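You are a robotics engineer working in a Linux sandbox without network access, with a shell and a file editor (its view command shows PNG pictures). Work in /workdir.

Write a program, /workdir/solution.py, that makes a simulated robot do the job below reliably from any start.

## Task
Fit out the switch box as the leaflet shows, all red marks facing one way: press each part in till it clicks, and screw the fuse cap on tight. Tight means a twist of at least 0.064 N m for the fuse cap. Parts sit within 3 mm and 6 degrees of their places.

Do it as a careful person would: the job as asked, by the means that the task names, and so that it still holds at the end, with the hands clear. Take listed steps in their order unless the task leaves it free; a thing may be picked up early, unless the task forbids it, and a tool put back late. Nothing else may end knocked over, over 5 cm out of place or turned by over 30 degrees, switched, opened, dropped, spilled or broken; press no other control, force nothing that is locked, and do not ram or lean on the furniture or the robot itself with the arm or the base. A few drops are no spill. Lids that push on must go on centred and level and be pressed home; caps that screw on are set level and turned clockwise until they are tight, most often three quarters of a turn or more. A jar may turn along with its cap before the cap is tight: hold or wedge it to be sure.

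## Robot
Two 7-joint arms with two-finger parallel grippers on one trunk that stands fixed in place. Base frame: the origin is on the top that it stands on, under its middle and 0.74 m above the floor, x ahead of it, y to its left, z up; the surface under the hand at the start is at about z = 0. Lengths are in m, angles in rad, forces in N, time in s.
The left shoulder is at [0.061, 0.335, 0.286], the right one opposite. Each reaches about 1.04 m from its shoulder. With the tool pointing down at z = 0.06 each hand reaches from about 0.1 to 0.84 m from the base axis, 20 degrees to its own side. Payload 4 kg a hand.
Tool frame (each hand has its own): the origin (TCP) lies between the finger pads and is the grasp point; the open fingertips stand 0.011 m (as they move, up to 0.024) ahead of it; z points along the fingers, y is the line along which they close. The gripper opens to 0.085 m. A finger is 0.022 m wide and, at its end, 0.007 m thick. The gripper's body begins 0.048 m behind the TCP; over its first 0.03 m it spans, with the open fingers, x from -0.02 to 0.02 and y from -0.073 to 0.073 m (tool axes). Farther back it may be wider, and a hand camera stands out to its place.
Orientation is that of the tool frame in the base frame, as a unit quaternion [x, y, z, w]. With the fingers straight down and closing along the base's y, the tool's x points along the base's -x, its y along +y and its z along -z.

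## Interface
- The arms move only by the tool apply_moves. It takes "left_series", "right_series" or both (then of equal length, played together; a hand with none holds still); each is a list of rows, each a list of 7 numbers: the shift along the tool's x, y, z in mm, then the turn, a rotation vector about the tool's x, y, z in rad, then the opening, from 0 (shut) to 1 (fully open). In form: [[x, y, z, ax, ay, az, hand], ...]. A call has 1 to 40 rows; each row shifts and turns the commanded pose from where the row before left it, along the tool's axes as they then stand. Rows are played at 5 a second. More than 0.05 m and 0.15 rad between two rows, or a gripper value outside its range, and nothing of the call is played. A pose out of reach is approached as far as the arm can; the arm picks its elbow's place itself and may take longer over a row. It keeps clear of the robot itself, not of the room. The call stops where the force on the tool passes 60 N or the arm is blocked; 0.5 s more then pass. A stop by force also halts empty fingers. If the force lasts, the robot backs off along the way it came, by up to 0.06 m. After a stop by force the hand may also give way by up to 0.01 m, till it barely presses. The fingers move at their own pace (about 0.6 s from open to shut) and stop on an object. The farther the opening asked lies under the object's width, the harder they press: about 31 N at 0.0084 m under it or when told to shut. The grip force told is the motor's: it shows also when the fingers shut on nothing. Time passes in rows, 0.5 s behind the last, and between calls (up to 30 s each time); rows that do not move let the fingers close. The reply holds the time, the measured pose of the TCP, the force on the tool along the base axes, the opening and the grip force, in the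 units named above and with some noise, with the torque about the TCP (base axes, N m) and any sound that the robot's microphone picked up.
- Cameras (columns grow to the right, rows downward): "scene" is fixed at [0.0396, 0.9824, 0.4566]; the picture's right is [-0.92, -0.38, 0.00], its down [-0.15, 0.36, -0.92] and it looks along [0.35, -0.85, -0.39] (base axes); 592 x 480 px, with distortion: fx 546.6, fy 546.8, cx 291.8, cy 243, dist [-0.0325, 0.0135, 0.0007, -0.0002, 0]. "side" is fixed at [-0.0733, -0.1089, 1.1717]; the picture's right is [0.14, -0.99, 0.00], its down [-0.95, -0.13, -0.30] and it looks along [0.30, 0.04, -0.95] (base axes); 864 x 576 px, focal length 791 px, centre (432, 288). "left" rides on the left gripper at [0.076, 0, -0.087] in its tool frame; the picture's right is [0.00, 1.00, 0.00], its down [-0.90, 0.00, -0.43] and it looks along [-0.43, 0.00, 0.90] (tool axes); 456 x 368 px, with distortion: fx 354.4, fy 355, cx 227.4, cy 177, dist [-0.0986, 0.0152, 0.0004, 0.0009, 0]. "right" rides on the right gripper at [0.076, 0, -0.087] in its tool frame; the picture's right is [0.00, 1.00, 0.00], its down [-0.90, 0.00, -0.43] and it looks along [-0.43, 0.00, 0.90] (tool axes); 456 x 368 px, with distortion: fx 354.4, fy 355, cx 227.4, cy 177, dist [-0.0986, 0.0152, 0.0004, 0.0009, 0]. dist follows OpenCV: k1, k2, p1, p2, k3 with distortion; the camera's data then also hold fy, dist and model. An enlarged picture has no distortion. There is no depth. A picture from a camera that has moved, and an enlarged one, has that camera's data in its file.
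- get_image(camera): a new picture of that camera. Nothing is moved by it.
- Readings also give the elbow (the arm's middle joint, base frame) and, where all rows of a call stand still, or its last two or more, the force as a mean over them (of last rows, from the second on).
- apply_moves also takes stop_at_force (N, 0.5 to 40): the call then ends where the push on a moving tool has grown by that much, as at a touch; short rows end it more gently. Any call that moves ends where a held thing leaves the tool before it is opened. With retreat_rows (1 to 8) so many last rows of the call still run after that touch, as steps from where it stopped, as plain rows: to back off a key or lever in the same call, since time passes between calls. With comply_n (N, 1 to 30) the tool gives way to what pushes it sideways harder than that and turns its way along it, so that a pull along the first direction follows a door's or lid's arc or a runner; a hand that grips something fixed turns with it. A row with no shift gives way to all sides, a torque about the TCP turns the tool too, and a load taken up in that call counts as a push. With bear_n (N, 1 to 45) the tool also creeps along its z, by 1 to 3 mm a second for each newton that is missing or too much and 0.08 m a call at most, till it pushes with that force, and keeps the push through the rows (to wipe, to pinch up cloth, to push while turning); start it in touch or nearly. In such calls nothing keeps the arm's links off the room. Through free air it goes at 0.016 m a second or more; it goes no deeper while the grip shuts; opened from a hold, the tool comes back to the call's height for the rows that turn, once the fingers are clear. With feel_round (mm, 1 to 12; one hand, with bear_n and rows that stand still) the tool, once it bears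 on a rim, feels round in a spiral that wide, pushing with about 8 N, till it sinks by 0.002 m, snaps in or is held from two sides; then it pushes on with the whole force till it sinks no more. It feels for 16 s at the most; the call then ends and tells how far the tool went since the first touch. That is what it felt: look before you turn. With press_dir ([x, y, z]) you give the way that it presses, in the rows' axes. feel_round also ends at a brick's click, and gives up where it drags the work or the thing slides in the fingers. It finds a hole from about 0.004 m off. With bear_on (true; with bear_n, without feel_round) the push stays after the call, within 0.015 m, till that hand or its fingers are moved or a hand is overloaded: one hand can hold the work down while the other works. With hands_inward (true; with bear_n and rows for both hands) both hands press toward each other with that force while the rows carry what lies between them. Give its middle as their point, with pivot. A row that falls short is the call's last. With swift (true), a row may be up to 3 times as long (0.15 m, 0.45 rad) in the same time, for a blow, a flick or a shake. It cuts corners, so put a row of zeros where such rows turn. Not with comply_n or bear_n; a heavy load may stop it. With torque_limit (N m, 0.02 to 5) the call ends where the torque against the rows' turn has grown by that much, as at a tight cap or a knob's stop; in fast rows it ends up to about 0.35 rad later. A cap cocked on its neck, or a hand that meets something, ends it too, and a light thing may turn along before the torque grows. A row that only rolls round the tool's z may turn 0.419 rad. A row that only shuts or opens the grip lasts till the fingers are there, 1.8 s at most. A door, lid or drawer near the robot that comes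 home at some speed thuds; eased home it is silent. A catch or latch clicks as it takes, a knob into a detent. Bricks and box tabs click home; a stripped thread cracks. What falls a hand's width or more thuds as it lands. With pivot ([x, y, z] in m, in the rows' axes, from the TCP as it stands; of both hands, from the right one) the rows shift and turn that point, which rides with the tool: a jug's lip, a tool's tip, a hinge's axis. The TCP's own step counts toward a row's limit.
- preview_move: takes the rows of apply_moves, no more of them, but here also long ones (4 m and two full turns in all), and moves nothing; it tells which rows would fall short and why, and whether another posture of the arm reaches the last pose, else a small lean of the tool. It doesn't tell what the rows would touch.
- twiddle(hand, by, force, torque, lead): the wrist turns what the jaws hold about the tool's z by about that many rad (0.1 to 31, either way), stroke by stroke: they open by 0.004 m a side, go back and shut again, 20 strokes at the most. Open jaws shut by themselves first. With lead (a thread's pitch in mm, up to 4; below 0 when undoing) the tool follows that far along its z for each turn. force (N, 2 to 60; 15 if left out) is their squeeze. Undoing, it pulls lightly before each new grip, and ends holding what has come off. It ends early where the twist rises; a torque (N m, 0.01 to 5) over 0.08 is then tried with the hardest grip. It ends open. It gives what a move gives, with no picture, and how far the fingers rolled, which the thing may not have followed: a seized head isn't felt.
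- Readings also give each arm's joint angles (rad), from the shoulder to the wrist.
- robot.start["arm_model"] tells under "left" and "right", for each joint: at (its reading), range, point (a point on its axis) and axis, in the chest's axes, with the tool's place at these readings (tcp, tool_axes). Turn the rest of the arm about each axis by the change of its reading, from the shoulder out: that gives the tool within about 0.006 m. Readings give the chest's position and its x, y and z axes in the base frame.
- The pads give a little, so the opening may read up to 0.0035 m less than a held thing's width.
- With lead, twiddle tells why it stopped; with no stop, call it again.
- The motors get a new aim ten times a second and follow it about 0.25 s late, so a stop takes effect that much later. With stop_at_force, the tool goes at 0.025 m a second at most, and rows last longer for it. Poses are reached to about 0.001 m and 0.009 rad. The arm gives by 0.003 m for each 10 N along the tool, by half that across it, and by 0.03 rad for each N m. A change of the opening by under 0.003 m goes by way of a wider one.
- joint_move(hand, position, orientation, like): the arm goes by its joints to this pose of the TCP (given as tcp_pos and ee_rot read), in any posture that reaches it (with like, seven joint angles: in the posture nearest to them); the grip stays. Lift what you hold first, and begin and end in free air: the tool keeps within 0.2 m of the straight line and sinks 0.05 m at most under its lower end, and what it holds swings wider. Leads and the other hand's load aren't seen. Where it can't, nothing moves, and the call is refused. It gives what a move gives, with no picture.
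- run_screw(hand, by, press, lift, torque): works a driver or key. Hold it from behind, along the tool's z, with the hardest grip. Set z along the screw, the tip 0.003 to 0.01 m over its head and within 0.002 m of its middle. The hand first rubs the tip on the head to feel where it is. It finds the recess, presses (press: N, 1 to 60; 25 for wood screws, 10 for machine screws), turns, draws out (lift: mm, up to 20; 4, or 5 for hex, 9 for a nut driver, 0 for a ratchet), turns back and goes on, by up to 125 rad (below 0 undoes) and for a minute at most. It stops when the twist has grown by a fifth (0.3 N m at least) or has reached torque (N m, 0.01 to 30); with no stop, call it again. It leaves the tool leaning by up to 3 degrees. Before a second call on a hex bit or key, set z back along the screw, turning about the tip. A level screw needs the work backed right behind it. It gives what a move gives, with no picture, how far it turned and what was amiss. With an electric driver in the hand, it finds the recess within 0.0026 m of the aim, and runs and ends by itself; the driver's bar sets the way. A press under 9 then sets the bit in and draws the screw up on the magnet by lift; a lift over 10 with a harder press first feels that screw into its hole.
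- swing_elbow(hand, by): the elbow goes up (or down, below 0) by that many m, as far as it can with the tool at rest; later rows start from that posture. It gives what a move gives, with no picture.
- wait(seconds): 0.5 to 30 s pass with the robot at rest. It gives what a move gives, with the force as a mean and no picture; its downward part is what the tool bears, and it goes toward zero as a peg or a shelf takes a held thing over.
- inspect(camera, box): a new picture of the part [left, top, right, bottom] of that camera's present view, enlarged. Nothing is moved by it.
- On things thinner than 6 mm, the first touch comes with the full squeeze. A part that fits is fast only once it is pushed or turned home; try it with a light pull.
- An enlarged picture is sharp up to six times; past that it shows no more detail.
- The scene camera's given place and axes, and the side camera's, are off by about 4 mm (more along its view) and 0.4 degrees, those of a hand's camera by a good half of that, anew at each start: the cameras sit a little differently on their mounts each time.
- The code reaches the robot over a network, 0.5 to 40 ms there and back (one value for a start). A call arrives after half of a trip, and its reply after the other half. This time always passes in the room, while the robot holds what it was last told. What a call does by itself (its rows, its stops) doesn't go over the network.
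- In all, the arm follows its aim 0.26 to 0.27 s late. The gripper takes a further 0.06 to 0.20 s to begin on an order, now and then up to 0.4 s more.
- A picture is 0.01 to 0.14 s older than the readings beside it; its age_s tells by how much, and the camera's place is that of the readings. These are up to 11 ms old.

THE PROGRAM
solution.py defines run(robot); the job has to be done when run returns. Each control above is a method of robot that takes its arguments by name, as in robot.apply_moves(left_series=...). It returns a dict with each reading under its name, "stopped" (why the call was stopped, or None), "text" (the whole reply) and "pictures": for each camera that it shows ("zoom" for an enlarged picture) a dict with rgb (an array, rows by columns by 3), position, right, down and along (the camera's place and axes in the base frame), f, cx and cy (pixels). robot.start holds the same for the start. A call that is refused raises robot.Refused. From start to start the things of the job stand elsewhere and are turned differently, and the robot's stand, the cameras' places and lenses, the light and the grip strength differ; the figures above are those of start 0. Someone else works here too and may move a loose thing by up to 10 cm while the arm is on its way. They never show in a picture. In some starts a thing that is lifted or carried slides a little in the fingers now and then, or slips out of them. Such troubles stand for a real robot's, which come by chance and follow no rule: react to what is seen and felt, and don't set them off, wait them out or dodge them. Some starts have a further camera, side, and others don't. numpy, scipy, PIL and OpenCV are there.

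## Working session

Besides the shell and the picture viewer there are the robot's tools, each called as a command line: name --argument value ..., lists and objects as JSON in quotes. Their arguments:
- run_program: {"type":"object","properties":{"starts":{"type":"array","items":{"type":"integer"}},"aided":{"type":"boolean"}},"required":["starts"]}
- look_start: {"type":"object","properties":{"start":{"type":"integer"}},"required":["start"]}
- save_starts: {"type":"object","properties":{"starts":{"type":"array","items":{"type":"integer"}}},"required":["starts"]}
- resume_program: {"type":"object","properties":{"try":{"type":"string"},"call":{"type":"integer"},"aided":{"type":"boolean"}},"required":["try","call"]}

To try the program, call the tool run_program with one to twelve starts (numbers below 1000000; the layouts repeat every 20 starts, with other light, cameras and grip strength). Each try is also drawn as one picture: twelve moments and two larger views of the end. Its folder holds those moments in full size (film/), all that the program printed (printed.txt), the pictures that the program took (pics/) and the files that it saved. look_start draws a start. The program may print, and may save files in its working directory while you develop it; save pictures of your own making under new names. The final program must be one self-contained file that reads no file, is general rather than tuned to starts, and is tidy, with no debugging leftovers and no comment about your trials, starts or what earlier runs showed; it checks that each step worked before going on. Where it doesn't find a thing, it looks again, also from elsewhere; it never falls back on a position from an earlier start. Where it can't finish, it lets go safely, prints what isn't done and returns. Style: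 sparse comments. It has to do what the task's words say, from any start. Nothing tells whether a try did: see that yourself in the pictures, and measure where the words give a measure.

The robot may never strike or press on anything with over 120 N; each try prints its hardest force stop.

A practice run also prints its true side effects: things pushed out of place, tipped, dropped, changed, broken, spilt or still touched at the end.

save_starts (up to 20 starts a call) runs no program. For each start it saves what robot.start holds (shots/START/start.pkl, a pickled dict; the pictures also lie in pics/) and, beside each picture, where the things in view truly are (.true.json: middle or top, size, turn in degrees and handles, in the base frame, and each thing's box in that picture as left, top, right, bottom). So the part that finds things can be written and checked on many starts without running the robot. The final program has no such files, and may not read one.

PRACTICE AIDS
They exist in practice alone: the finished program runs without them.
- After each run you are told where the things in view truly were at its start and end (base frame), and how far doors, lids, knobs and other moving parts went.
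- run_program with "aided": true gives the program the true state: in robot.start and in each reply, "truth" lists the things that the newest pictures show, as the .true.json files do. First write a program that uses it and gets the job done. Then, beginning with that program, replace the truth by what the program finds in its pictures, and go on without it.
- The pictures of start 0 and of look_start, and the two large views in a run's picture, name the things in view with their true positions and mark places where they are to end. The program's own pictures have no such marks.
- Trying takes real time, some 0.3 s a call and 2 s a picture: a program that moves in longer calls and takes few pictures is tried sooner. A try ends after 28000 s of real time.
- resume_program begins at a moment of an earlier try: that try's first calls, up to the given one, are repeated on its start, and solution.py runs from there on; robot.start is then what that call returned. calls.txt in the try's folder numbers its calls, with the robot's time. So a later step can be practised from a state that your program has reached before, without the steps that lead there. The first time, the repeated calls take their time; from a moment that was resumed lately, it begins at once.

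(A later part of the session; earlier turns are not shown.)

```bash
cd /workdir && cat src/scout.py src/room.py
```

```text
from plan import *

LOOKS = 40
HELD = (0.0001, 0.0002, 0.002, 0.003, 0.03, 0.003)
SLID = 0.0025
FLOOR = 0.004


def cells(P):
    return tuple(np.moveaxis(((P - GROUND[0, 0]) / CELL)[..., :2].round().astype(int).clip(0, np.array(GROUND.shape[:2]) - 1), -1, 0))


def around(p, radius):
    return p + np.concatenate([level(ring(r, 12), 0) for r in np.arange(0, radius, 0.004)])


class Scout:
    """Finds things with the hand cameras and keeps track of them."""

    def __init__(self, room):
        self.room, self.wanted = room, dict(PARTS)
        self.doubt()

    def doubt(self, spot=None):
        """Forgets which ground was seen bare, so that it is looked over anew, first round the spot."""
        self.clear, self.odd, self.interest = np.zeros((3, *GROUND.shape[:2]), np.float32) + np.float32([0, 0, 1])[:, None, None]
        if spot is not None:
            self.odd += np.exp(-np.linalg.norm(GROUND - spot * (X + Y), axis=2) / 0.08)

    def look(self, arm, P=None, pad=0, at=None):
        """A picture in which all known things but the one looked at count as being in the way."""
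        view = arm.picture(P, pad)
        others = [thing for thing in self.room.things + [arm.held] if thing and thing is not at and thing.solid]
        view.blockers = [(gripper(arm.gap, False), arm.T, 0.001)] + [(thing.shape, thing.T, -0.0005) for thing in others]
        for shape, T, _ in view.blockers[:1] + [(t.shape, t.T, 0) for t in others if t.kind in ('trunk', 'arm base') or t is arm.held]:
            view.open[view.cover(shape, T, int(view.f / 100))] = 0
        return view

    def visit(self, spot, distance, arms=None, eyes=()):
        """Brings a camera to where it sees the spot well, from another side than the given eyes."""
        room, found, tries = self.room, [], 0
        R = np.array([rot(Z, turn) @ rot(Y, lean) @ DOWN for turn in np.arange(24) * np.pi / 12 for lean in (0, 0.25, -0.25)])
        for arm in arms or room.arms:
            for far in (1, 1.25, 1.6):
                T = np.array([pose(r, spot - r @ (arm.camera[:3, 3] + arm.camera[:3, 2] * distance * far)) for r in R])
                T = aloft(T, arm.outline())
                q, valid = arm.chain.solve(T)
                eye = (T @ arm.camera)[:, :3, 3]
                cost = 0.3 * np.abs(q - arm.q).max(1) + 4 * np.arccos(-T[:, 2, 2].clip(-1, 1)) + 3 * (far - 1) + (arm is not room.active)
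                cost += 5 * max(np.linalg.norm(spot[:2] - arm.chain.shoulder[:2]) - 0.55, 0)
                cost += sum(3 * np.maximum(unit((eye - spot)[:, :2]) @ unit((other - spot)[:2]), 0) for other in eyes)
                found += [(cost[i], arm, T[i], q[i], eye[i]) for i in np.flatnonzero(valid)]
        target = spot + level(ring(0.03, 6), 0.01)
        for i, (cost, arm, T, q, eye) in enumerate(found):
            hidden = sum(t.shape.hides(apply(inv(t.T), target), apply(inv(t.T), eye)).mean() for t in room.of('leaflet', 'trunk', 'arm base'))
            found[i] = cost + 8 * hidden, arm, T, q
        for _, arm, T, q in sorted(found, key=lambda option: option[0]):
            if room.spare(arm, q[None], arm.outline())[0] > 0.025:
                try:
                    room.travel(arm, T)
                    return arm
                except Trouble:
                    tries += 1
                    if tries > 3:
                        raise
        raise Trouble('no place to look from')

    def survey(self):
        """Looks all round with both hands and finds the table, the leaflet, the box and the trays."""
        room, views = self.room, {}
        room.things = room.of('trunk', 'arm base')
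        for arm in room.arms:
            arm.line(lifted(arm.T, 0.36 - arm.T[2, 3]))
        for arm, y in zip(room.arms, (0.28, -0.25)):
            T = np.array([pose(R @ DOWN, (0.3, y, 0.36)) for R in rot(Z, np.arange(5) * np.pi / 2.5)])
            q, valid = arm.chain.solve(T)
            views[arm] = []
            for i in np.argsort(-q[:, 6] * arm.q[6]):
                if valid[i] and next(room.routes(arm, T[i]), None):
                    room.move(arm, T[i])
                    views[arm].append(self.look(arm))
        every = sum(views.values(), [])
        room.table, top = find_table(every)
        leaflet = Thing('leaflet', find_leaflet(every, room.table, top))
        room.box = Thing('box', find_box(SHAPES['box'], every, GROUND[::5, ::5][self.inside(GROUND[::5, ::5])]))
        room.things += [leaflet, room.box]
        room.choose_homes()
        for arm in room.arms[::-1]:
            self.calibrate(arm)
            for view in views[arm]:
                view.T = view.given @ arm.mount
        leaflet.T = refine(leaflet.shape, every, leaflet.T, FLAT, (8, 5, 3, 2))
        room.things += [Thing('tray', T) for T in find_trays(every)]
        if room.of('tray'):
            T = np.array([tray.T @ pose(R, 0.004 * Z) for tray in room.of('tray') for R in rot(Z, np.arange(4) * np.pi / 2)])
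            rack = refine(SHAPES['rack'], every, search(SHAPES['rack'], every, T, 0.006, True, 2)[0][0], FLAT)
            room.things += [Thing('rack', rack)] + [Thing(kind, rack @ pose(p=np.multiply(at, MM)), 0.6) for kind, at in RACK_PLACES]
        for view in every:
            self.note(view)

    def calibrate(self, arm):
        """Measures how the arm's camera sits on its mount, by the box seen from all sides."""
        box = self.room.box
        for _ in range(4):
            views = []
            for distance in (0.42, 0.3, 0.42, 0.3):
                self.visit(box.middle, distance, [arm], [view.eye for view in views])
                views.append(self.look(arm, box.corners, 0.015, box))
            starts = [refine(box.shape, views, box.T @ pose(R), FLAT, (8, 5, 3)) for R in rot(Z, np.array([0, np.pi]))]
            T, mount = calibrate(box.shape, views, max(starts, key=lambda T: support(box.shape, views, T, 0.003)), FLAT)
            if min(support(box.shape, [view], T)[0] for view in views) > BOX_SEEN:
                box.T, arm.mount = T, mount
                return
            self.find_box(arm)
        raise Trouble('the box was not made out')

    def find_box(self, arm):
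        box, eyes = self.room.box, []
        for _ in range(3):
            self.visit(box.middle, 0.42, [arm], eyes)
            view = self.look(arm, at=box)
            eyes.append(view.eye)
            T = find_box(box.shape, [view], GROUND[::3, ::3][np.linalg.norm(GROUND[::3, ::3] - box.middle, axis=2) < 0.2])
            if support(box.shape, [view], T, 0.002)[0] > BOX_SEEN:
                box.T = T
                return self.room.choose_homes()
        raise Trouble('the box was not found')

    def track_box(self, arm):
        """Measures where the box stands now; finds it anew, from higher up, if it has been moved."""
        box = self.room.box
        view = self.look(arm, at=box)
        T = refine(box.shape, [view], box.T, (0.003, 0.003, 1e-4, 1e-4, 1e-4, 0.01))
        there = support(box.shape, [view], T)[0] > BOX_SEEN
        if there:
            box.T = T
        else:
            self.find_box(arm)
        return there

    def track_held(self, arm):
        """Corrects the grasp if the part has sunk or swung in the fingers. One camera can't tell slides along its view."""
        part, tool = arm.held, arm.T
        view = self.look(arm, part.corners, 0.012, part)
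        axes = np.c_[np.cross(tool[:3, 1], Z), tool[:3, 1], Z]
        axes, pads = Rot.from_matrix(axes).as_matrix(), apply(tool, (tip(arm.gap) - 0.004) * Z)
        slides = np.array([[aside * MM, 0, -drop * MM, 0, turn, 0] for aside in (0, -3, 3) for drop in range(-6, 13) for turn in np.arange(-9, 10) * 0.06])
        T = np.array([nudge(part.T, np.kron(np.eye(2), axes) @ slide, pads) for slide in slides])
        likeliest = np.argsort(-rate(part.shape, view, T, 0.002).reshape(3, -1))
        tries = [(part.T, 0)] + [(T.reshape(3, -1, 4, 4)[k, i], 0.07 + 0.07 * (k > 0)) for k in range(3) for i in likeliest[k, :3]]
        seen = max(((judged(part.kind, T, [view], HELD, axes), doubt) for T, doubt in tries), key=lambda t: t[0].fit - t[1])[0]
        if np.linalg.norm(seen.corners - part.corners, axis=1).max() > SLID:
            part.T = seen.T
        if part.kind == 'knob':
            part.T = striped(part.T, view)
        arm.grasp = inv(part.T) @ tool

    def inside(self, P):
        return ((P[..., :2] > self.room.table[0] + 0.02) & (P[..., :2] < self.room.table[1] - 0.02)).all(-1)

    def missing(self):
        return [kind for kind, count in self.wanted.items() if sum(part.sure for part in self.room.of(kind)) < count]

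    def kinds(self, framing):
        """What an unknown thing may be. The fuse is too plain to be looked for unless it is missing."""
        return [kind for kind, count in self.wanted.items()
                if count and (kind == 'frame') == framing and not (kind == 'fuse' and self.room.of(kind))]

    def fresh(self, view, framing):
        """The patches in the view that nothing known explains and where no other view showed bare ground."""
        for P in blobs(view, unclaimed(view, self.room.things), framing):
            inside = self.inside(P)
            if inside.mean() > 0.5:
                covered = np.unique(np.c_[cells(view.ground(view.project(P[inside]), FLOOR))], axis=0)
                if framing or (self.clear[tuple(covered.T)] == 0).sum() > 2:
                    yield P[inside]

    def note(self, view):
        """Marks the ground that shows bare or odd, and drops parts that prove not to be there."""
        ground = bare(view) & (view.open > 0)
        for part in self.room.of(*PARTS):
            if part.kind not in ('frame', 'fuse') and view.pick(ground, apply(part.T, part.shape.spot)).mean() > 0.75:
                self.forget(part)
        size = int(0.005 * view.f / view.eye[2]) | 1
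        self.clear[view.pick(cv2.erode(np.uint8(ground), np.ones((size, size))), GROUND + FLOOR * Z) > 0] = 1
        for P in self.fresh(view, False):
            self.odd[cells(P)] = 1

    def forget(self, part):
        if part in self.room.things:
            self.room.things.remove(part)
        if part.sure:
            self.doubt(part.middle)
        else:
            self.clear[np.linalg.norm(GROUND - part.middle * (X + Y), axis=2) < 0.025] = 1

    def settled(self, part):
        """The part set level on what it stands on, if it stands."""
        if part.kind in ('fuse', 'frame') and part.T[2, 2] < 0:
            part.T = part.T @ pose(rot(X, np.pi), 2 * part.shape.middle[2] * Z)
        view, shape, found = part.views[-1], part.shape, []
        R = rot(Z, np.arctan2(part.T[1, 0], part.T[0, 0]))
        for z in (0.054, 0.042, 0.023, 0.011, 0.004, 0) if part.upright else ():
            T = pose(R, view.ground(view.project(part.middle), z + shape.middle[2]) - R @ shape.middle)
            foot = apply(T, shape.cloud[shape.cloud[:, 2] < MM])
            borne = any(((t.distance(foot - MM * Z) < 0) & (t.distance(foot + MM * Z) > 0)).any() for t in self.room.of('tray', 'rack', 'box'))
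            if abs(z - part.T[2, 3]) < 0.012 and (borne or z == 0):
                found.append(judged(part.kind, T, part.views, FLAT))
        part = next((thing for thing in found if thing.fit > max(t.fit for t in found + [part]) - 0.06), part)
        if part.kind == 'knob':
            part.T = striped(part.T, view)
        return part

    def make_out(self, views, P, kinds, earlier=()):
        part = identify(views, P, kinds, unclaimed(views[-1], self.room.things), earlier)
        return part and self.settled(part)

    def scan(self, arm):
        """Looks at the ground under the camera and, while parts are missing, makes out whatever is new on it."""
        room, view = self.room, self.look(arm)
        self.note(view)
        whole = cv2.erode(np.uint8(~view.cover(*view.blockers[0][:2], int(view.f / 100))), np.ones((9, 9)), borderValue=0)
        self.interest[view.pick(cv2.erode(whole * view.open, np.ones((45, 45)), borderValue=0), GROUND) > 0] *= 0.2
        for framing in (True, False):
            for P in self.fresh(view, framing):
                if not set(self.missing()) & set(self.kinds(framing)) or not framing and not view.pick(whole, P).all():
                    continue
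                close, area = view if framing else self.look(arm, P, 0.03), view.scale(P.mean(0)) ** -2
                for _ in range(3):
                    part = self.make_out([close], P, self.kinds(framing))
                    if not part or part.fit < 0.45:
                        break
                    room.things.append(part)
                    P = P[~close.pick(close.cover(part.shape, part.T, int(close.f / 150)), P)]
                    if not part.solid or len(P) * area < (300 if framing else 100) * MM ** 2:
                        break

    def examine(self, arm, part):
        """Looks closely at a part and puts what is really there in its place, if anything is."""
        view, framing = self.look(arm, part.corners, 0.02, part), part.kind == 'frame'
        self.room.things.remove(part)
        P = apply(part.T, part.shape.spot) if framing else around(part.middle, 0.015)
        seen = self.make_out([view], P, self.kinds(framing), [part])
        if not seen.sure and part.views:
            both = self.make_out(part.views[-2:] + [view], P, self.kinds(framing), [part, seen])
            if both.fit > min(seen.fit - 0.1, 0.62) and verdict(both.shape, [view], both.T)[0] > 0.5:
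                seen = both
        if seen.fit < 0.52:
            self.forget(part)
            return None
        if seen.kind == part.kind:
            seen.T = min(twins(seen.shape, seen.T, True), key=lambda T: np.abs(T - part.T).sum())
        seen.failed, seen.looks = part.failed, part.looks + 1
        self.room.things.append(seen)
        return seen

    def unknown(self):
        """For each ground cell, how much it is worth a look."""
        unknown = np.uint8(self.inside(GROUND) & (self.clear == 0))
        for thing in self.room.things:
            if thing.kind != 'tray':
                for points, _ in thing.shape.solids:
                    hull = cv2.convexHull(np.int32(cells(apply(thing.T, points * MM))[::-1]).T.copy())
                    cv2.polylines(cv2.fillConvexPoly(unknown, hull, 0), [hull], True, 0, 5)
        return cv2.morphologyEx(unknown, cv2.MORPH_OPEN, np.ones((2, 2))) * self.interest

    def seek(self, kind=None):
        """Looks about till all parts are known for sure, though not for long once the given kind is."""
        room = self.room
        for look in range(LOOKS):
            missing = self.missing()
            if not missing:
                room.things = [thing for thing in room.things if thing.sure]
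            if not missing or look > 8 and any(part.sure for part in room.of(kind)):
                return
            unknown = self.unknown()
            odd, unseen = (cv2.GaussianBlur(m, (0, 0), 6) * 72 * np.pi for m in (unknown * self.odd, unknown))
            unsure = [part for part in room.of(*PARTS) if not part.sure and part.looks < 4]
            part = max(unsure, key=lambda part: part.fit + 0.2 * (part.kind in missing), default=None)
            if part and (odd.max() < 5 or part.kind in missing):
                arm = self.visit(part.middle, 0.3 if part.kind == 'frame' else 0.25, eyes=[view.eye for view in part.views])
                self.examine(arm, part)
                self.scan(arm)
            elif unseen.max() > 5:
                spot = GROUND.reshape(-1, 3)[np.argmax(odd if odd.max() >= 5 else unseen)]
                self.interest[np.linalg.norm(GROUND - spot, axis=2) < 0.06] *= 0.3
                self.scan(self.visit(spot, 0.34))
            else:
                room.things = [thing for thing in room.things if thing.kind not in PARTS]
                self.doubt()
from arm import *

HIGH = 0.125
SHELF_DEPTH, SHELF_HEIGHT = 0.25, 0.75


def carried(T, P):
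    return P @ T[..., :3, :3].swapaxes(-1, -2) + T[..., None, :3, 3]


def backed(T, distance):
    return T @ pose(p=-distance * Z)


def lifted(T, height):
    T = T.copy()
    T[..., 2, 3] += height
    return T


def aloft(T, outline):
    """The tool's poses raised till hand and load pass over all that lies on the table."""
    return lifted(T, np.maximum(HIGH - carried(T, outline)[..., 2].min(-1), 0))


class Room:
    """What stands where, and how the arms get about in it."""

    def __init__(self, robot):
        self.readings = dict(robot.start, clicks=0)
        self.arms = [Arm(robot, hand, self.readings) for hand in ('left', 'right')]
        self.things = [Thing('trunk', np.eye(4))] + [Thing('arm base', pose(p=arm.chain.shoulder * (X + Y))) for arm in self.arms]
        self.table, self.box, self.active = np.array([[-1.0, -1], [1, 1]]), None, self.arms[0]

    @property
    def clicks(self):
        return self.readings['clicks']

    def of(self, *kinds):
        return [thing for thing in self.things if thing.kind in kinds]

    def other(self, arm):
        return self.arms[arm is self.arms[0]]

    def spare(self, arm, q, outline):
        """For each posture, the least distance from walls, tall things and the robot itself."""
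        other = self.other(arm)
        balls, T = arm.body(q)
        P = np.concatenate([balls[:, 5:-2], carried(T, outline)], 1)
        r = np.r_[BALLS[5:-2, 5], np.zeros(len(outline))]
        x, y, z = np.moveaxis(P, 2, 0)
        (_, right), (back, left) = self.table
        room = [back - 0.01 - x, y - right - 0.01, left + 0.05 - y, np.maximum(back - SHELF_DEPTH - x, SHELF_HEIGHT - z), z - 0.05 + (r == 0)]
        for thing in self.of('leaflet', 'trunk'):
            room.append(thing.distance(P.reshape(-1, 3)).reshape(x.shape))
        there = other.body((other.q if other.home is None else other.home[1])[None])[0][0]
        room.append((np.linalg.norm(P[:, :, None] - there, axis=3) - BALLS[:, 5]).min(2))
        room.append((np.linalg.norm(P[:, :, None] - balls[:, None, :8], axis=3) - BALLS[:8, 5]).min(2) - 0.015 + (np.arange(len(r)) < 8))
        return (np.min(room, 0) - r).min(1)

    def clearance(self, T, gap, skip=None):
        """The least distance of the gripper at pose T from the table and the things on it."""
        hand = gripper(gap)
        points = apply(T, hand.cloud)
        least = points[:, 2].min()
        for thing in self.things:
            if thing is not skip and thing.solid and np.linalg.norm(thing.middle - T[:3, 3]) < thing.shape.radius + 0.26:
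                P = apply(inv(T) @ thing.T, thing.shape.cloud)
                P = P[((P > hand.corners.min(0) - 0.01) & (P < hand.corners.max(0) + 0.01)).all(1)]
                near = points[np.linalg.norm(points - thing.middle, axis=1) < thing.shape.radius + 0.01]
                least = min(least, hand.distance(P).min(initial=1), thing.distance(near).min(initial=1))
        return least

    def routes(self, arm, T):
        """Clear ways by the joints to pose T, shortest first, as lists of poses with their postures."""
        outline, start = arm.outline(), arm.q
        poses = np.array([arm.T, T] + [lifted(end, h) for end in (arm.T, T) for h in (0.08, 0.18)])
        q, valid = arm.chain.solve(poses)
        if not valid[1]:
            raise Trouble('out of reach')
        q[0], valid[0] = start, True
        hubs = np.tile(arm.chain.solve(pose(DOWN, arm.chain.shoulder + [0.3, 0, 0.04])[None])[0], (9, 1))
        hubs[:, 0], hubs[:, 6] = np.linspace(-2, 2, 9), q[:2, 6].mean()
        q, poses = np.r_[q[valid], hubs], np.r_[poses[valid], arm.body(hubs)[1]]
        length = np.abs(q[:, None] - q).max(2) + 0.3
        need = min(0.02, self.spare(arm, q[:2], outline).min() - 0.003)
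        floor = min(HIGH, carried(poses[:2], outline)[..., 2].min()) - 0.02

        @functools.lru_cache(None)
        def clear(i, j):
            way = np.linspace(q[i], q[j], int(length[i, j] / 0.08))
            P = carried(arm.body(way)[1], outline)
            bow = np.linalg.norm(P[:, 0] - np.linspace(P[0, 0], P[-1, 0], len(P)), axis=1).max()
            return bow < 0.19 and P[..., 2].min() > max(floor, P[[0, -1], :, 2].min() - 0.045) and self.spare(arm, way, outline).min() > need

        ways = [(0, *via, 1) for n in range(4) for via in itertools.permutations(range(2, len(q)), n)]
        for way in sorted(ways, key=lambda way: length[way[:-1], way[1:]].sum()):
            if all(map(clear, way, way[1:])):
                yield [(poses[i], q[i]) for i in way[1:]]

    def rise(self, arm):
        T = aloft(arm.aim, arm.outline())
        if T[2, 3] > arm.aim[2, 3] + 0.003 and arm.line(T):
            raise Trouble(arm.readings['stopped'])

    def move(self, arm, T):
        self.rise(arm)
        for way in self.routes(arm, T):
            for step in way:
                arm.go(*step)
            return
        raise Trouble('no clear way')

    def park(self, arm):
        if arm.home is not None and np.abs(arm.q - arm.home[1]).max() > 0.1:
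            self.move(arm, arm.home[0])

    def travel(self, arm, T):
        """Brings the tool to T from above, with the other arm out of the way."""
        self.park(self.other(arm))
        self.active = arm
        above = aloft(T, arm.outline())
        self.move(arm, above)
        if above[2, 3] > T[2, 3] + 0.001:
            arm.go(T)

    def choose_homes(self):
        for arm, side in zip(self.arms, (1, -1)):
            R = rot(Z, side * np.linspace(0, 1.6, 17))
            T = np.array([pose(turn @ rot(Z, np.pi) @ DOWN, arm.chain.shoulder + turn @ [0.26, 0, 0.04]) for turn in R])
            q, valid = arm.chain.solve(T)
            away = np.minimum(np.linalg.norm(T[:, :2, 3] - self.box.middle[:2], axis=1), 0.5) - 0.001 * np.arange(len(T))
            k = np.argmax(away - 10 * np.maximum(0.04 - self.spare(arm, q, arm.outline()), 0) - 10 * ~valid)
            arm.home = T[k], q[k]
```

```bash
cd /workdir && cat src/plan.py src/see.py src/hand.py src/kin.py my/devtail.py
```

```text
from room import *

# Heights of the grip above the foot (mm), and the most that the tool may lean while it fits the part (degrees).
HOLDS = {kind: ([25.5], 20) for kind in PARTS} | {'frame': ([8.5], 20), 'fuse': ([25.5], 90), 'knob': ([9.5], 20), 'fuse cap': ([12.5, 17.5], 0),
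                                                  'adaptor': ([32.5, 39], 60), 'night lamp': ([26.5, 31], 60)}
LEANS = np.radians([0, -8, 8, -16, 16, *range(30, 181, 15), *range(-165, -20, 15)])
ROUND = ('fuse', 'knob', 'fuse cap')
STAND_OFF = 0.1


def width(part, grasp):
    return np.ptp(part.shape.corners @ grasp[..., :3, 1].T, axis=0)


def grasps(part):
    """Tool poses in the part's frame that grip it, and how little each is to be liked."""
    level_turn = np.arctan2(part.T[2, 1], part.T[2, 0]) if part.T[2, 2] < 0.99 else 0
    turns_about = level_turn + np.arange(12) * np.pi / 6 if part.kind in ROUND else np.arange(4) * np.pi / 2
    heights, found = HOLDS[part.kind][0], []
    for A, lean in itertools.product(rot(Z, turns_about), LEANS):
        along, across = np.ptp(part.shape.corners @ A[:, :2], axis=0)
        R = A @ rot(Y, lean) @ DOWN
        if across < 0.07 and part.T[2, :3] @ R[:, 2] < 0.05:
            for height, (depth, dislike), aside in itertools.product(heights, ((4.5, 0), (2.5, 0.4), (8, 0.3)), [0] if part.kind in ROUND else range(-2, 3)):
                p = height * MM * Z + A[:, 0] * aside * along / 10 + R[:, 2] * (depth * MM - tip(across))
                found.append((pose(R, p), dislike + 0.3 * abs(aside) + abs(lean) + 0.08 * (height - heights[0])))
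    return map(np.array, zip(*found))


def strain(arm, T, back):
    """How awkward it is to work at each tool pose and to come to it from back along the tool; infinite if it can't be done."""
    cost, i = np.full(len(T), np.inf), np.flatnonzero(T[:, 2, 2] < 0.05)
    if len(i):
        stations = np.array([T[i], lifted(T[i], 0.11), backed(T[i], back), aloft(backed(T[i], back), gripper(WIDEST).corners)])
        q, valid = arm.chain.solve(stations.reshape(-1, 4, 4))
        q, valid = q.reshape(4, -1, 7), valid.reshape(4, -1).all(0)
        slack = np.minimum(q - arm.chain.range[:, 0], arm.chain.range[:, 1] - q)
        slack[..., 3] = np.minimum(slack[..., 3], q[..., 3] - 0.35)
        awkward = np.arccos(-T[i, 2, 2].clip(-1, 1)) + 2 * np.maximum(0.25 - slack.min((0, 2)), 0) + 0.05 * np.abs(q[0, :, 6])
        cost[i] = np.where(valid & (np.ptp(q, axis=0).max(1) < 1), awkward, np.inf)
    return cost


class Planner:
    """Chooses the arm, the grasp and where a part is put."""

    def __init__(self, room):
        self.room = room

    def free(self, arm, T, gap, back):
        q = arm.chain.solve(np.array([T, backed(T, back), aloft(backed(T, back), gripper(WIDEST).corners)]))[0]
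        return self.room.spare(arm, q[:1], gripper(gap).cloud)[0] > 0 and self.room.spare(arm, q[1:], gripper(WIDEST).cloud).min() > 0.01

    def opening(self, part, grasp):
        """How wide to open the fingers for the grasp, and the room that this leaves."""
        T, across = part.T @ grasp, width(part, grasp)
        shut = min(self.room.clearance(T, across + 0.002, part), self.room.clearance(backed(T, STAND_OFF), WIDEST) - 0.005)
        if shut < 0:
            return across, shut
        return max(((gap, min(shut, self.room.clearance(T, gap))) for gap in across + np.array([0.02, 0.014, 0.008])), key=lambda o: min(o[1], 0.006))

    def can_put(self, arm, part, grasp, goal, least=0.0006):
        T, across = goal @ grasp, width(part, grasp)
        return all(self.room.clearance(T, gap, part) > least for gap in (across - 0.003, across + 0.007)) and self.free(arm, T, across, 0.05)

    def options(self, arms, G, cost, goals, goal_costs):
        """Arms, grasps and goals that are in reach, the best first."""
        found = []
        for arm, arm_cost in zip(arms, cost):
            i = np.flatnonzero(np.isfinite(arm_cost))
            total = arm_cost[i, None] + goal_costs + strain(arm, (goals @ G[i, None]).reshape(-1, 4, 4), 0.05).reshape(len(i), len(goals))
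            found += [(total[a, b], arm, i[a], goals[b]) for a, b in np.argwhere(np.isfinite(total))]
        return sorted(found, key=lambda option: option[0])

    def transfer(self, part, goals, goal_costs, fitting):
        """The best arm, grasp and goal to take the part to one of the goals, and their cost; None if there is no way."""
        G, dislike = grasps(part)
        if fitting:
            dislike[-G[:, 2, 2] < np.cos(np.radians(HOLDS[part.kind][1] + 1))] = np.inf
        cost = [dislike + strain(arm, part.T @ G, STAND_OFF) + 0.3 * (arm is not self.room.active) + part.failures(arm, G) for arm in self.room.arms]

        @functools.lru_cache(None)
        def tightness(arm, i):
            gap, room = self.opening(part, G[i])
            return max(0.004 - room, 0) / 0.004 if room > 0.0006 and self.free(arm, part.T @ G[i], gap, STAND_OFF) else np.inf

        best, least = None, np.inf
        for total, arm, i, goal in self.options(self.room.arms, G, cost, goals, goal_costs):
            if total >= least:
                break
            if total + tightness(arm, i) < least and self.can_put(arm, part, G[i], goal):
                least = total + tightness(arm, i)
                best = arm, G[i], goal, least
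        return best

    def goal(self, arm, goals, goal_costs):
        """The best of the goals for what the arm holds. The fingers may touch down just short of it."""
        for _, _, _, goal in self.options([arm], arm.grasp[None], np.zeros((1, 1)), goals, goal_costs):
            if self.can_put(arm, arm.held, arm.grasp, lifted(goal, 0.002), -0.0005):
                return goal

    def stages(self, part, attitudes):
        """Poses in which the part can be put down on free ground that both arms reach, and their costs."""
        room = self.room
        spots = GROUND[::5, ::5].reshape(-1, 3)
        spots = spots[((spots[:, :2] > room.table[0] + 0.1) & (spots[:, :2] < room.table[1] - 0.1)).all(1)]
        taken = np.concatenate([apply(t.T, t.shape.cloud) for t in room.things if t is not part])
        space = cKDTree(taken[taken[:, 2] > 0.006, :2]).query(spots[:, :2])[0] - part.shape.radius
        reach = np.array([np.linalg.norm(spots[:, :2] - arm.chain.shoulder[:2], axis=1) for arm in room.arms])
        cost = 5 * np.maximum(np.abs(reach - 0.46) - 0.17, 0).sum(0) + 10 * np.maximum(0.05 - space, 0) + np.where(space < 0.01, np.inf, 0)
        cost += np.linalg.norm(spots - room.box.middle, axis=1)
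        goals, costs = [], []
        while len(goals) < 5 and np.isfinite(cost.min()):
            spot = spots[np.argmin(cost)]
            R = (rot(Z, np.arange(8) * np.pi / 4)[:, None] @ attitudes).reshape(-1, 3, 3)
            goals.append(resting(part.shape, R, spot[None] + 0.004 * Z * any(abs(apply(inv(t.T), spot)).max() < 0.155 for t in room.of('tray'))))
            costs.append(np.full(len(R), cost.min()))
            cost[np.linalg.norm(spots - spot, axis=1) < 0.1] = np.inf
        return np.reshape(goals, (-1, 4, 4)), np.ravel(costs)
from hand import *

PARTS = {'pilot lamp': 1, 'narrow switch': 2, 'three-pin socket': 1, 'fan regulator': 1, 'fuse holder': 1, 'two-pin socket': 1,
         'wide switch': 1, 'frame': 2, 'fuse': 1, 'knob': 1, 'fuse cap': 1, 'adaptor': 1, 'night lamp': 1}
FREE = (0.004, 0.004, 0.004, 0.15, 0.15, 0.15)
LEVEL = (0.004, 0.004, 0.003, 1e-4, 1e-4, 0.1)
FINE = (2, 1.2, 0.7, 0.5)


class Thing:
    def __init__(self, kind, T, fit=1.0, views=()):
        self.kind, self.shape, self.T, self.fit, self.views = kind, SHAPES[kind], T, fit, list(views)
        self.sure = fit > (0.9, 0.78 if self.upright else 1, 0.68, 0.63)[len(views)]
        self.worth, self.looks, self.failed = 0, 0, []

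    @property
    def middle(self):
        return apply(self.T, self.shape.middle)

    @property
    def corners(self):
        return apply(self.T, self.shape.corners)

    @property
    def upright(self):
        return self.T[2, 2] > 0.996

    @property
    def solid(self):
        return self.sure or self.fit > 0.62

    def distance(self, P):
        return self.shape.distance(apply(inv(self.T), P))

    def failures(self, arm, G):
        """How often a grasp like each of G has gone wrong with this arm."""
        return sum((np.abs(self.T @ G - T)[:, :3, :3].max((1, 2)) < 0.3) * 1.0 for by, T in self.failed if by is arm)


def judged(kind, T, views, slack, axes=np.eye(3)):
    """The thing of this kind that fits the pictures best near pose T. A frame's brown is too like wood to count in full."""
    T = refine(SHAPES[kind], views, T, slack, FINE, axes)
    fit, area, share = verdict(SHAPES[kind], views, T)
    fit *= 1.17 if kind == 'frame' else 1
    thing = Thing(kind, T, fit * min(1, 0.4 + 0.7 * share), views)
    thing.worth = (fit - (0.55 if thing.upright else 0.58)) * area
    return thing


def bare(view):
    wood, blue, brown = (LIKENESS[view.colour, PAINT[p]] for p in ('wood', 'blue', 'brown'))
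    seam = np.minimum(*(cv2.dilate(m, np.ones((5, 5))) for m in (wood, blue))) > 0.5
    return seam | (wood + blue > 0.3) & (brown < 0.7)


def unclaimed(view, things):
    free = view.open > 0
    for thing in things:
        if thing.kind != 'tray':
            margin = 0.015 if thing.kind in ('leaflet', 'trunk', 'arm base') else 0.003
            claimed = view.cover(thing.shape, thing.T, 1 + int(margin * view.f / view.eye[2]))
            if thing.kind == 'rack':
                claimed &= np.max([LIKENESS[view.colour, PAINT[p]] for p in ('cream', 'red', 'green', 'yellow', 'brown')], 0) < 0.95
            free &= ~claimed
    return free


def novelty(shape, T, view, free):
    i, area = shape.spots_seen(apply(inv(T), view.eye))
    return view.pick(free, apply(T, shape.spot[i])) @ area / max(area.sum(), 1)


def blobs(view, free, framing):
    """Points, a little above the ground, of each patch of the free pixels that is frame-coloured, or else not bare."""
    size = int(np.clip(0.003 * view.f / view.eye[2], 2, 9))
    odd = ~bare(view) & free & ((LIKENESS[view.colour, PAINT['brown']] > 0.7) == framing)
    odd = cv2.morphologyEx(np.uint8(odd), cv2.MORPH_OPEN, np.ones((size, size)))
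    _, label = cv2.connectedComponents(cv2.dilate(odd, np.ones((size * (12 if framing else 1),) * 2)))
    label *= odd
    for k in 1 + np.argsort(-np.bincount(label.ravel())[1:]):
        P = view.ground(np.argwhere(label == k)[:, ::-1].astype(float), 0.015)
        if len(P) / view.scale(P.mean(0)) ** 2 > (300 if framing else 50) * MM ** 2:
            yield P


def guesses(views, P, kinds, upright, floor):
    """Kinds and poses of what shows at the points P, the likeliest first."""
    found, view = [], views[-1]
    for kind in kinds:
        shape, step = SHAPES[kind], 0.003 if kind == 'fuse' else 0.005
        places = view.ground(view.project(P), floor + shape.middle[2]) * (X + Y) + floor * Z
        if kind == 'frame':
            places = (places[::len(P) // 100 + 1, None] + np.r_[level(ring(0.027, 16), 0), level(ring(0.027, 16), 0.009)]).reshape(-1, 3)
        places = np.unique((places / [step, step, MM]).round(), axis=0) * [step, step, MM]
        standing = upright or kind == 'frame'
        T, score = search(shape, views, resting(shape, turns(shape, step, standing), places[::len(places) // 1500 + 1]), step, standing)
        found += [(s / shape.radius, kind, guess) for s, guess in zip(score, T)]
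    return [guess[1:] for guess in sorted(found, key=lambda guess: -guess[0])]


def identify(views, P, kinds, free, earlier=(), floor=0.002):
    """The thing that best explains the free pixels at the points P, standing if it can be; None if there is none."""
    def new(kind, T):
        return novelty(SHAPES[kind], T, views[-1], free) > 0.3

    best = None
    for upright, slack in ((True, LEVEL), (False, FREE)):
        starts = itertools.islice((guess for guess in guesses(views, P, kinds, upright, floor) if new(*guess)), 10)
        things = [thing for thing in (judged(*guess, views, slack) for guess in starts) if new(thing.kind, thing.T)]
        for thing in earlier:
            if thing.upright == upright:
                things.append(judged(thing.kind, thing.T, views, slack))
                things[-1].worth += 0.03 * abs(things[-1].worth)
        if things:
            top = max(things, key=lambda thing: thing.worth)
            if top.shape.symmetry == 1:
                things += [judged(top.kind, top.T @ pose(rot(Z, k * np.pi / 2)), views, slack) for k in (1, 2, 3)]
            best = max(things + [best] * bool(best), key=lambda thing: thing.worth)
        if best and best.fit > 0.8:
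            break
    return best


def striped(T, view):
    """The knob's pose turned to where its red stripe points."""
    face = np.c_[np.mgrid[-13:13:0.2, -13:13:0.2].reshape(2, -1).T * MM, np.full(130 ** 2, 0.0169)]
    red = face[LIKENESS[view.pick(view.colour, apply(T, face)), PAINT['red']] > 0.5, :2]
    if len(red) < 300:
        return T
    axis = np.linalg.eigh(np.cov(red.T))[1][:, 1]
    x, y = axis * np.sign(axis @ red.mean(0))
    return T @ pose(rot(Z, np.arctan2(-x, y)))


def twins(shape, T, fine=False):
    """The poses in which the shape looks as at T."""
    n = 360 if fine and shape.symmetry > 2 else shape.symmetry
    return np.array([T @ pose(R) for R in rot(Z, np.arange(n) * 2 * np.pi / n)])
from find import *

DOWN = np.diag([-1.0, 1, -1])
WIDEST = 0.085


def tip(gap):
    """How far the fingertips stand ahead of the TCP."""
    return np.sqrt(0.05715 ** 2 - (gap / 2 - 0.0049) ** 2) - 0.0325


@functools.lru_cache(None)
def gripper_mm(gap, whole):
    g, t = gap / 2, tip(gap * MM) / MM
    link = ((g + 2, t - 37.5), (g + 15, t - 32), (g + 32, t - 46), (61 + g / 4, -62), (61 + g / 4, -88), (10, -88), (10, -50))
    finger = [block(22, 6.5, t - 37.5, t, (0, g + 3.25)), block(14, 7, t - 37.5, t - 6.5, (0, g + 10)),
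              np.array([(x, y, z) for x in (-18, 18) for y, z in link])]
    body = [block(42, 84, -105, -48), lathe((39, -140), (39, -100), n=12), lathe((48, -250), (48, -140), n=12),
            block(24, 34, -125, -83, (-45, 0)), block(66, 28, -122, -83, (66, 0)), block(44, 86, -170, -136, (56, 0))]
    shape = Shape([(s, 'black') for s in finger + [s * [1, -1, 1] for s in finger] + body * whole], step=10)
    rims = np.array([(x, side * (g + y), t) for x in (-11, -5.5, 0, 5.5, 11) for y in (0, 6.5) for side in (-1, 1)])
    shape.cloud = np.r_[rims * MM, shape.corners, shape.cloud]
    return shape


def gripper(gap, whole=True):
    return gripper_mm(int(round(gap / MM)), whole)
from geom import *


class Chain:
    """Kinematics of one arm, for many postures at once."""

    def __init__(self, model, chest):
        self.range = np.array(model['range'])
        self.axis, self.point = np.array(model['axis'], float), np.array(model['point']) + chest
        self.axis /= np.linalg.norm(self.axis, axis=1)[:, None]
        self.tool = pose(Rot.from_matrix(np.array(model['tool_axes']).T).as_matrix(), np.array(model['tcp']) + chest)
        links = self.links(-np.array([model['at']]))[0]
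        self.point = np.einsum('jab,jb->ja', links[:, :3, :3], self.point) + links[:, :3, 3]
        self.axis = np.einsum('jab,jb->ja', links[:, :3, :3], self.axis)
        self.tool = links[6] @ self.tool
        self.sign = np.sign(self.axis[:, 1] + self.axis[:, 2])
        self.shoulder = np.r_[self.point[0, :2], self.point[1, 2]]
        self.upper, self.fore, self.hand = np.diff([*self.point[[1, 3, 5], 2], self.tool[2, 3]])

    def links(self, q):
        out, T = np.empty((len(q), 7, 4, 4)), np.eye(4)
        for j in range(7):
            E = np.tile(np.eye(4), (len(q), 1, 1))
            E[:, :3, :3] = rot(self.axis[j], q[:, j])
            E[:, :3, 3] = self.point[j] - E[:, :3, :3] @ self.point[j]
            out[:, j] = T = T @ E
        return out

    def solve(self, T):
        """Elbow-up postures for tool poses T, and which of them are valid."""
        Y, Z = np.eye(3)[1:]
        w = T[:, :3, 3] - self.hand * T[:, :3, 2] - self.shoulder
        d = np.linalg.norm(w, axis=1)
        a, b = self.upper, self.fore
        q = np.zeros((len(T), 7))
        q[:, 0] = np.arctan2(w[:, 1], w[:, 0])
        q[:, 3] = np.arccos(np.clip((d * d - a * a - b * b) / (2 * a * b), -0.9, 0.99))
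        q[:, 1] = np.arccos(w[:, 2] / d) - np.arctan2(b * np.sin(q[:, 3]), a + b * np.cos(q[:, 3]))
        W = (rot(Z, q[:, 0]) @ rot(Y, q[:, 1] + q[:, 3])).transpose(0, 2, 1) @ T[:, :3, :3] @ self.tool[:3, :3].T
        q[:, 4] = np.arctan(W[:, 1, 2] / (W[:, 0, 2] + 1e-12))
        W = rot(Z, -q[:, 4]) @ W
        q[:, 5] = np.arctan2(W[:, 0, 2], W[:, 2, 2])
        q[:, 6] = np.arctan2(W[:, 1, 0], W[:, 1, 1])
        q *= self.sign
        for _ in range(5):
            L = self.links(q)
            now = L[:, 6] @ self.tool
            err = np.c_[T[:, :3, 3] - now[:, :3, 3],
                        0.3 * Rot.from_matrix(T[:, :3, :3] @ now[:, :3, :3].transpose(0, 2, 1)).as_rotvec()]
            ax = np.einsum('njab,jb->nja', L[:, :, :3, :3], self.axis)
            pt = np.einsum('njab,jb->nja', L[:, :, :3, :3], self.point) + L[:, :, :3, 3]
            J = np.concatenate([np.cross(ax, now[:, None, :3, 3] - pt), 0.3 * ax], 2)
            q += (J @ np.linalg.solve(J.transpose(0, 2, 1) @ J + 1e-5 * np.eye(6), err[..., None]))[..., 0]
        q[:, 6] = (q[:, 6] + np.pi) % (2 * np.pi) - np.pi
        ok = (np.linalg.norm(err, axis=1) < 1e-3) & (q > self.range[:, 0] + 0.04).all(1) & (q < self.range[:, 1] - 0.04).all(1)
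        return q, ok


# ---- development harness ----
import pickle, time, traceback, resource
np.set_printoptions(precision=1, suppress=True, linewidth=200)
LOG = []
class Recorder:
    def __init__(s, robot): s.robot, s.start, s.Refused, s.calls, s.t, s.n = robot, robot.start, robot.Refused, [], 0, 0
    def __getattr__(s, name):
        def call(**k):
            s.n += 1
            try: r = getattr(s.robot, name)(**k)
            except s.robot.Refused as e:
                s.calls.append((name, k, str(e))); say('REFUSED', name, str(e)[:200]); raise
            keep = dict(r)
            if 'pictures' in r: keep['pictures'] = {c: dict(p, rgb=int(p['rgb'].sum())) for c, p in r['pictures'].items()}
            s.calls.append((name, k, keep)); s.t = r.get('t', s.t); s.truth = r.get('truth', [])
            if name != 'inspect':
                extra = [l for l in r['text'].split('\n') if not l.startswith(('left_', 'right_', 'chest', 't:', 'stops so far')) and 'joints allow' not in l and not l.startswith('truth')]
                h = k.get('hand') or ('left' if 'left_series' in k else 'right')
                opts = {a: b for a, b in k.items() if a in ('stop_at_force', 'bear_n', 'feel_round', 'torque_limit')}
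                if extra or opts or name == 'twiddle': say('  ', name[:5], h[0], opts or '', np.array(r[h + '_tcp_pos']) * 1000, 'F', r[h + '_contact_force'], 'gap', r[h + '_finger_gap'], ' / '.join(extra)[:330])
            return r
        return call
def say(*a):
    LOG.append(f'{REC.n:4d} {REC.t:6.1f} ' + ' '.join(map(str, a)))
    if ECHO: print(LOG[-1])
def ps(T): return f"{T[:3, 3] * 1000} yaw {np.degrees(np.arctan2(T[1, 0], T[0, 0])):.1f} tilt {np.degrees(np.arccos(min(1, T[2, 2]))):.1f}"
def ts(t): return t and f"{t.kind} mid {t.middle * 1000} yaw {np.degrees(np.arctan2(t.T[1, 0], t.T[0, 0])):.1f} tilt {np.degrees(np.arccos(min(1, t.T[2, 2]))):.1f} fit {t.fit:.2f} v{len(t.views)}"
def delta(A, B): D = inv(A) @ B; return f"{D[:3, 3] * 1000} {np.degrees(rotvec(D[:3, :3]))}"
def wrap(cls, name, before=None, after=None):
    f = getattr(cls, name)
    def g(*a, **k):
        b = before(*a, **k) if before else None
        r = f(*a, **k)
        if after: after(r, b, *a, **k)
        return r
    setattr(cls, name, g)
ECHO, STASH = False, {}
KIND = {'cartridge fuse': 'fuse', 'switch box': 'box', 'trim frame': 'frame', 'regulator knob': 'knob', 'three-pin adaptor': 'adaptor', 'plug-in night lamp': 'night lamp'}
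def true_off(t):
    L = [x for x in REC.truth if KIND.get(x['name'], x['name'].replace(' module', '')) == t.kind]
    if not L: return '-'
    x = min(L, key=lambda x: np.linalg.norm(x['centre'] - t.middle))
    return f"{(x['centre'] - t.middle) @ t.T[:3, :3] * 1000} t{x.get('tilt')}"
_support, _judged = support, judged
def support(*a, **k):
    r = STASH['support'] = _support(*a, **k); return r
def judged(*a, **k):
    r = _judged(*a, **k); STASH.setdefault('judged', []).append(r); STASH['judged'] = STASH['judged'][-10:]; return r
wrap(Scout, 'survey', after=lambda r, b, s: say('table', s.room.table.ravel() * 1000, *[f'| {t.kind} {ps(t.T)}' for t in s.room.of('leaflet', 'tray', 'rack', 'box')]))
wrap(Scout, 'calibrate', after=lambda r, b, s, arm: say('calib', arm.hand, delta(np.eye(4), arm.mount), 'box', ps(s.room.box.T), 'sup %.2f' % STASH['support'][0]))
wrap(Scout, 'find_box', after=lambda r, b, s, arm: say('FOUND BOX', ps(s.room.box.T), 'sup %.2f' % STASH['support'][0]))
wrap(Scout, 'make_out', after=lambda r, b, s, *a: say('see', ts(r), r and r.sure and 'SURE' or ''))
wrap(Scout, 'visit', after=lambda r, b, s, spot, d, *a, **k: say('visit', r.hand, spot * 1000, d))
wrap(Scout, 'examine', after=lambda r, b, s, arm, part: say('examined', part.kind, '->', delta(part.T, r.T) if r else 'GONE'))
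wrap(Scout, 'doubt', after=lambda r, b, s, spot=None: spot is not None and say('DOUBT', spot * 1000))
wrap(Scout, 'seek', after=lambda r, b, s, c=None: (not c or s.missing()) and say('seek', s.missing(), len(s.room.of(*PARTS)), 'parts'))
wrap(Scout, 'track_box', lambda s, *a: s.room.box.T, lambda r, b, s, *a: say('box', delta(b, s.room.box.T), 'sup %.2f %.0f' % STASH['support']))
wrap(Scout, 'track_held', lambda s, arm: arm.grasp, lambda r, b, s, arm: say('held', (inv(arm.grasp)[:3, 3] - inv(b)[:3, 3]) * 1000, np.degrees(rotvec(inv(arm.grasp)[:3, :3] @ b[:3, :3])), 'fit %.2f %.2f %.2f' % (STASH['judged'][0].fit, max(t.fit for t in STASH['judged'][1:4]), max(t.fit for t in STASH['judged'][4:])), 'stay', delta(arm.T @ inv(b), STASH['judged'][0].T), 'true', true_off(arm.held)))
wrap(Planner, 'transfer', after=lambda r, b, s, part, g, c, fitting: say('plan', 'direct' if fitting else 'STAGE', r and f"{r[0].hand} cost {r[3]:.1f} lean {np.degrees(np.arccos(np.clip(-r[1][2, 2], -1, 1))):.0f} goal {r[2][:3, 3] * 1000}"))
wrap(Job, 'fit', lambda s, kind, *a: say('==', kind), lambda r, b, s, kind, *a: r and say('done', kind, 'clicks', s.room.readings['clicks']))
wrap(Job, 'pick', after=lambda r, b, s, arm, part, G: say('pick', r, 'gap %.1f' % (arm.gap * 1000)))
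wrap(Job, 'push_in', lambda s, arm, goal, e: say('over', delta(goal, arm.held.T)), lambda r, b, s, arm, goal, e: say('in', r, delta(goal, arm.held.T)))
wrap(Job, 'ease', after=lambda r, b, s, arm, p: say('eased', arm.read('contact_force')))
wrap(Job, 'seated', after=lambda r, b, s, arm, kind, seat: say('seated', r, delta(s.room.box.T @ pose(p=seat), STASH['judged'][-1].T), 'fit %.2f' % STASH['judged'][-1].fit))
wrap(Job, 'press', lambda s, kind, seat: say('PRESS', kind))
_init = Trouble.__init__
def _trouble(s, *a): _init(s, *a); say('TROUBLE', *a)
Trouble.__init__ = _trouble
_run = run
def run(robot):
    global REC
    REC, t0 = Recorder(robot), time.process_time()
    try: _run(REC)
    except Exception: say('CRASH', traceback.format_exc()); print(LOG[-1])
    say('end cpu %.0f rss %d' % (time.process_time() - t0, resource.getrusage(0).ru_maxrss / 1000)); print(LOG[-1])
    if type(robot).__name__ != 'Replay':
        open('log.txt', 'w').write('\n'.join(LOG) + '\n'); pickle.dump((dict(robot.start), REC.calls), open('rec.pkl', 'wb'))
```

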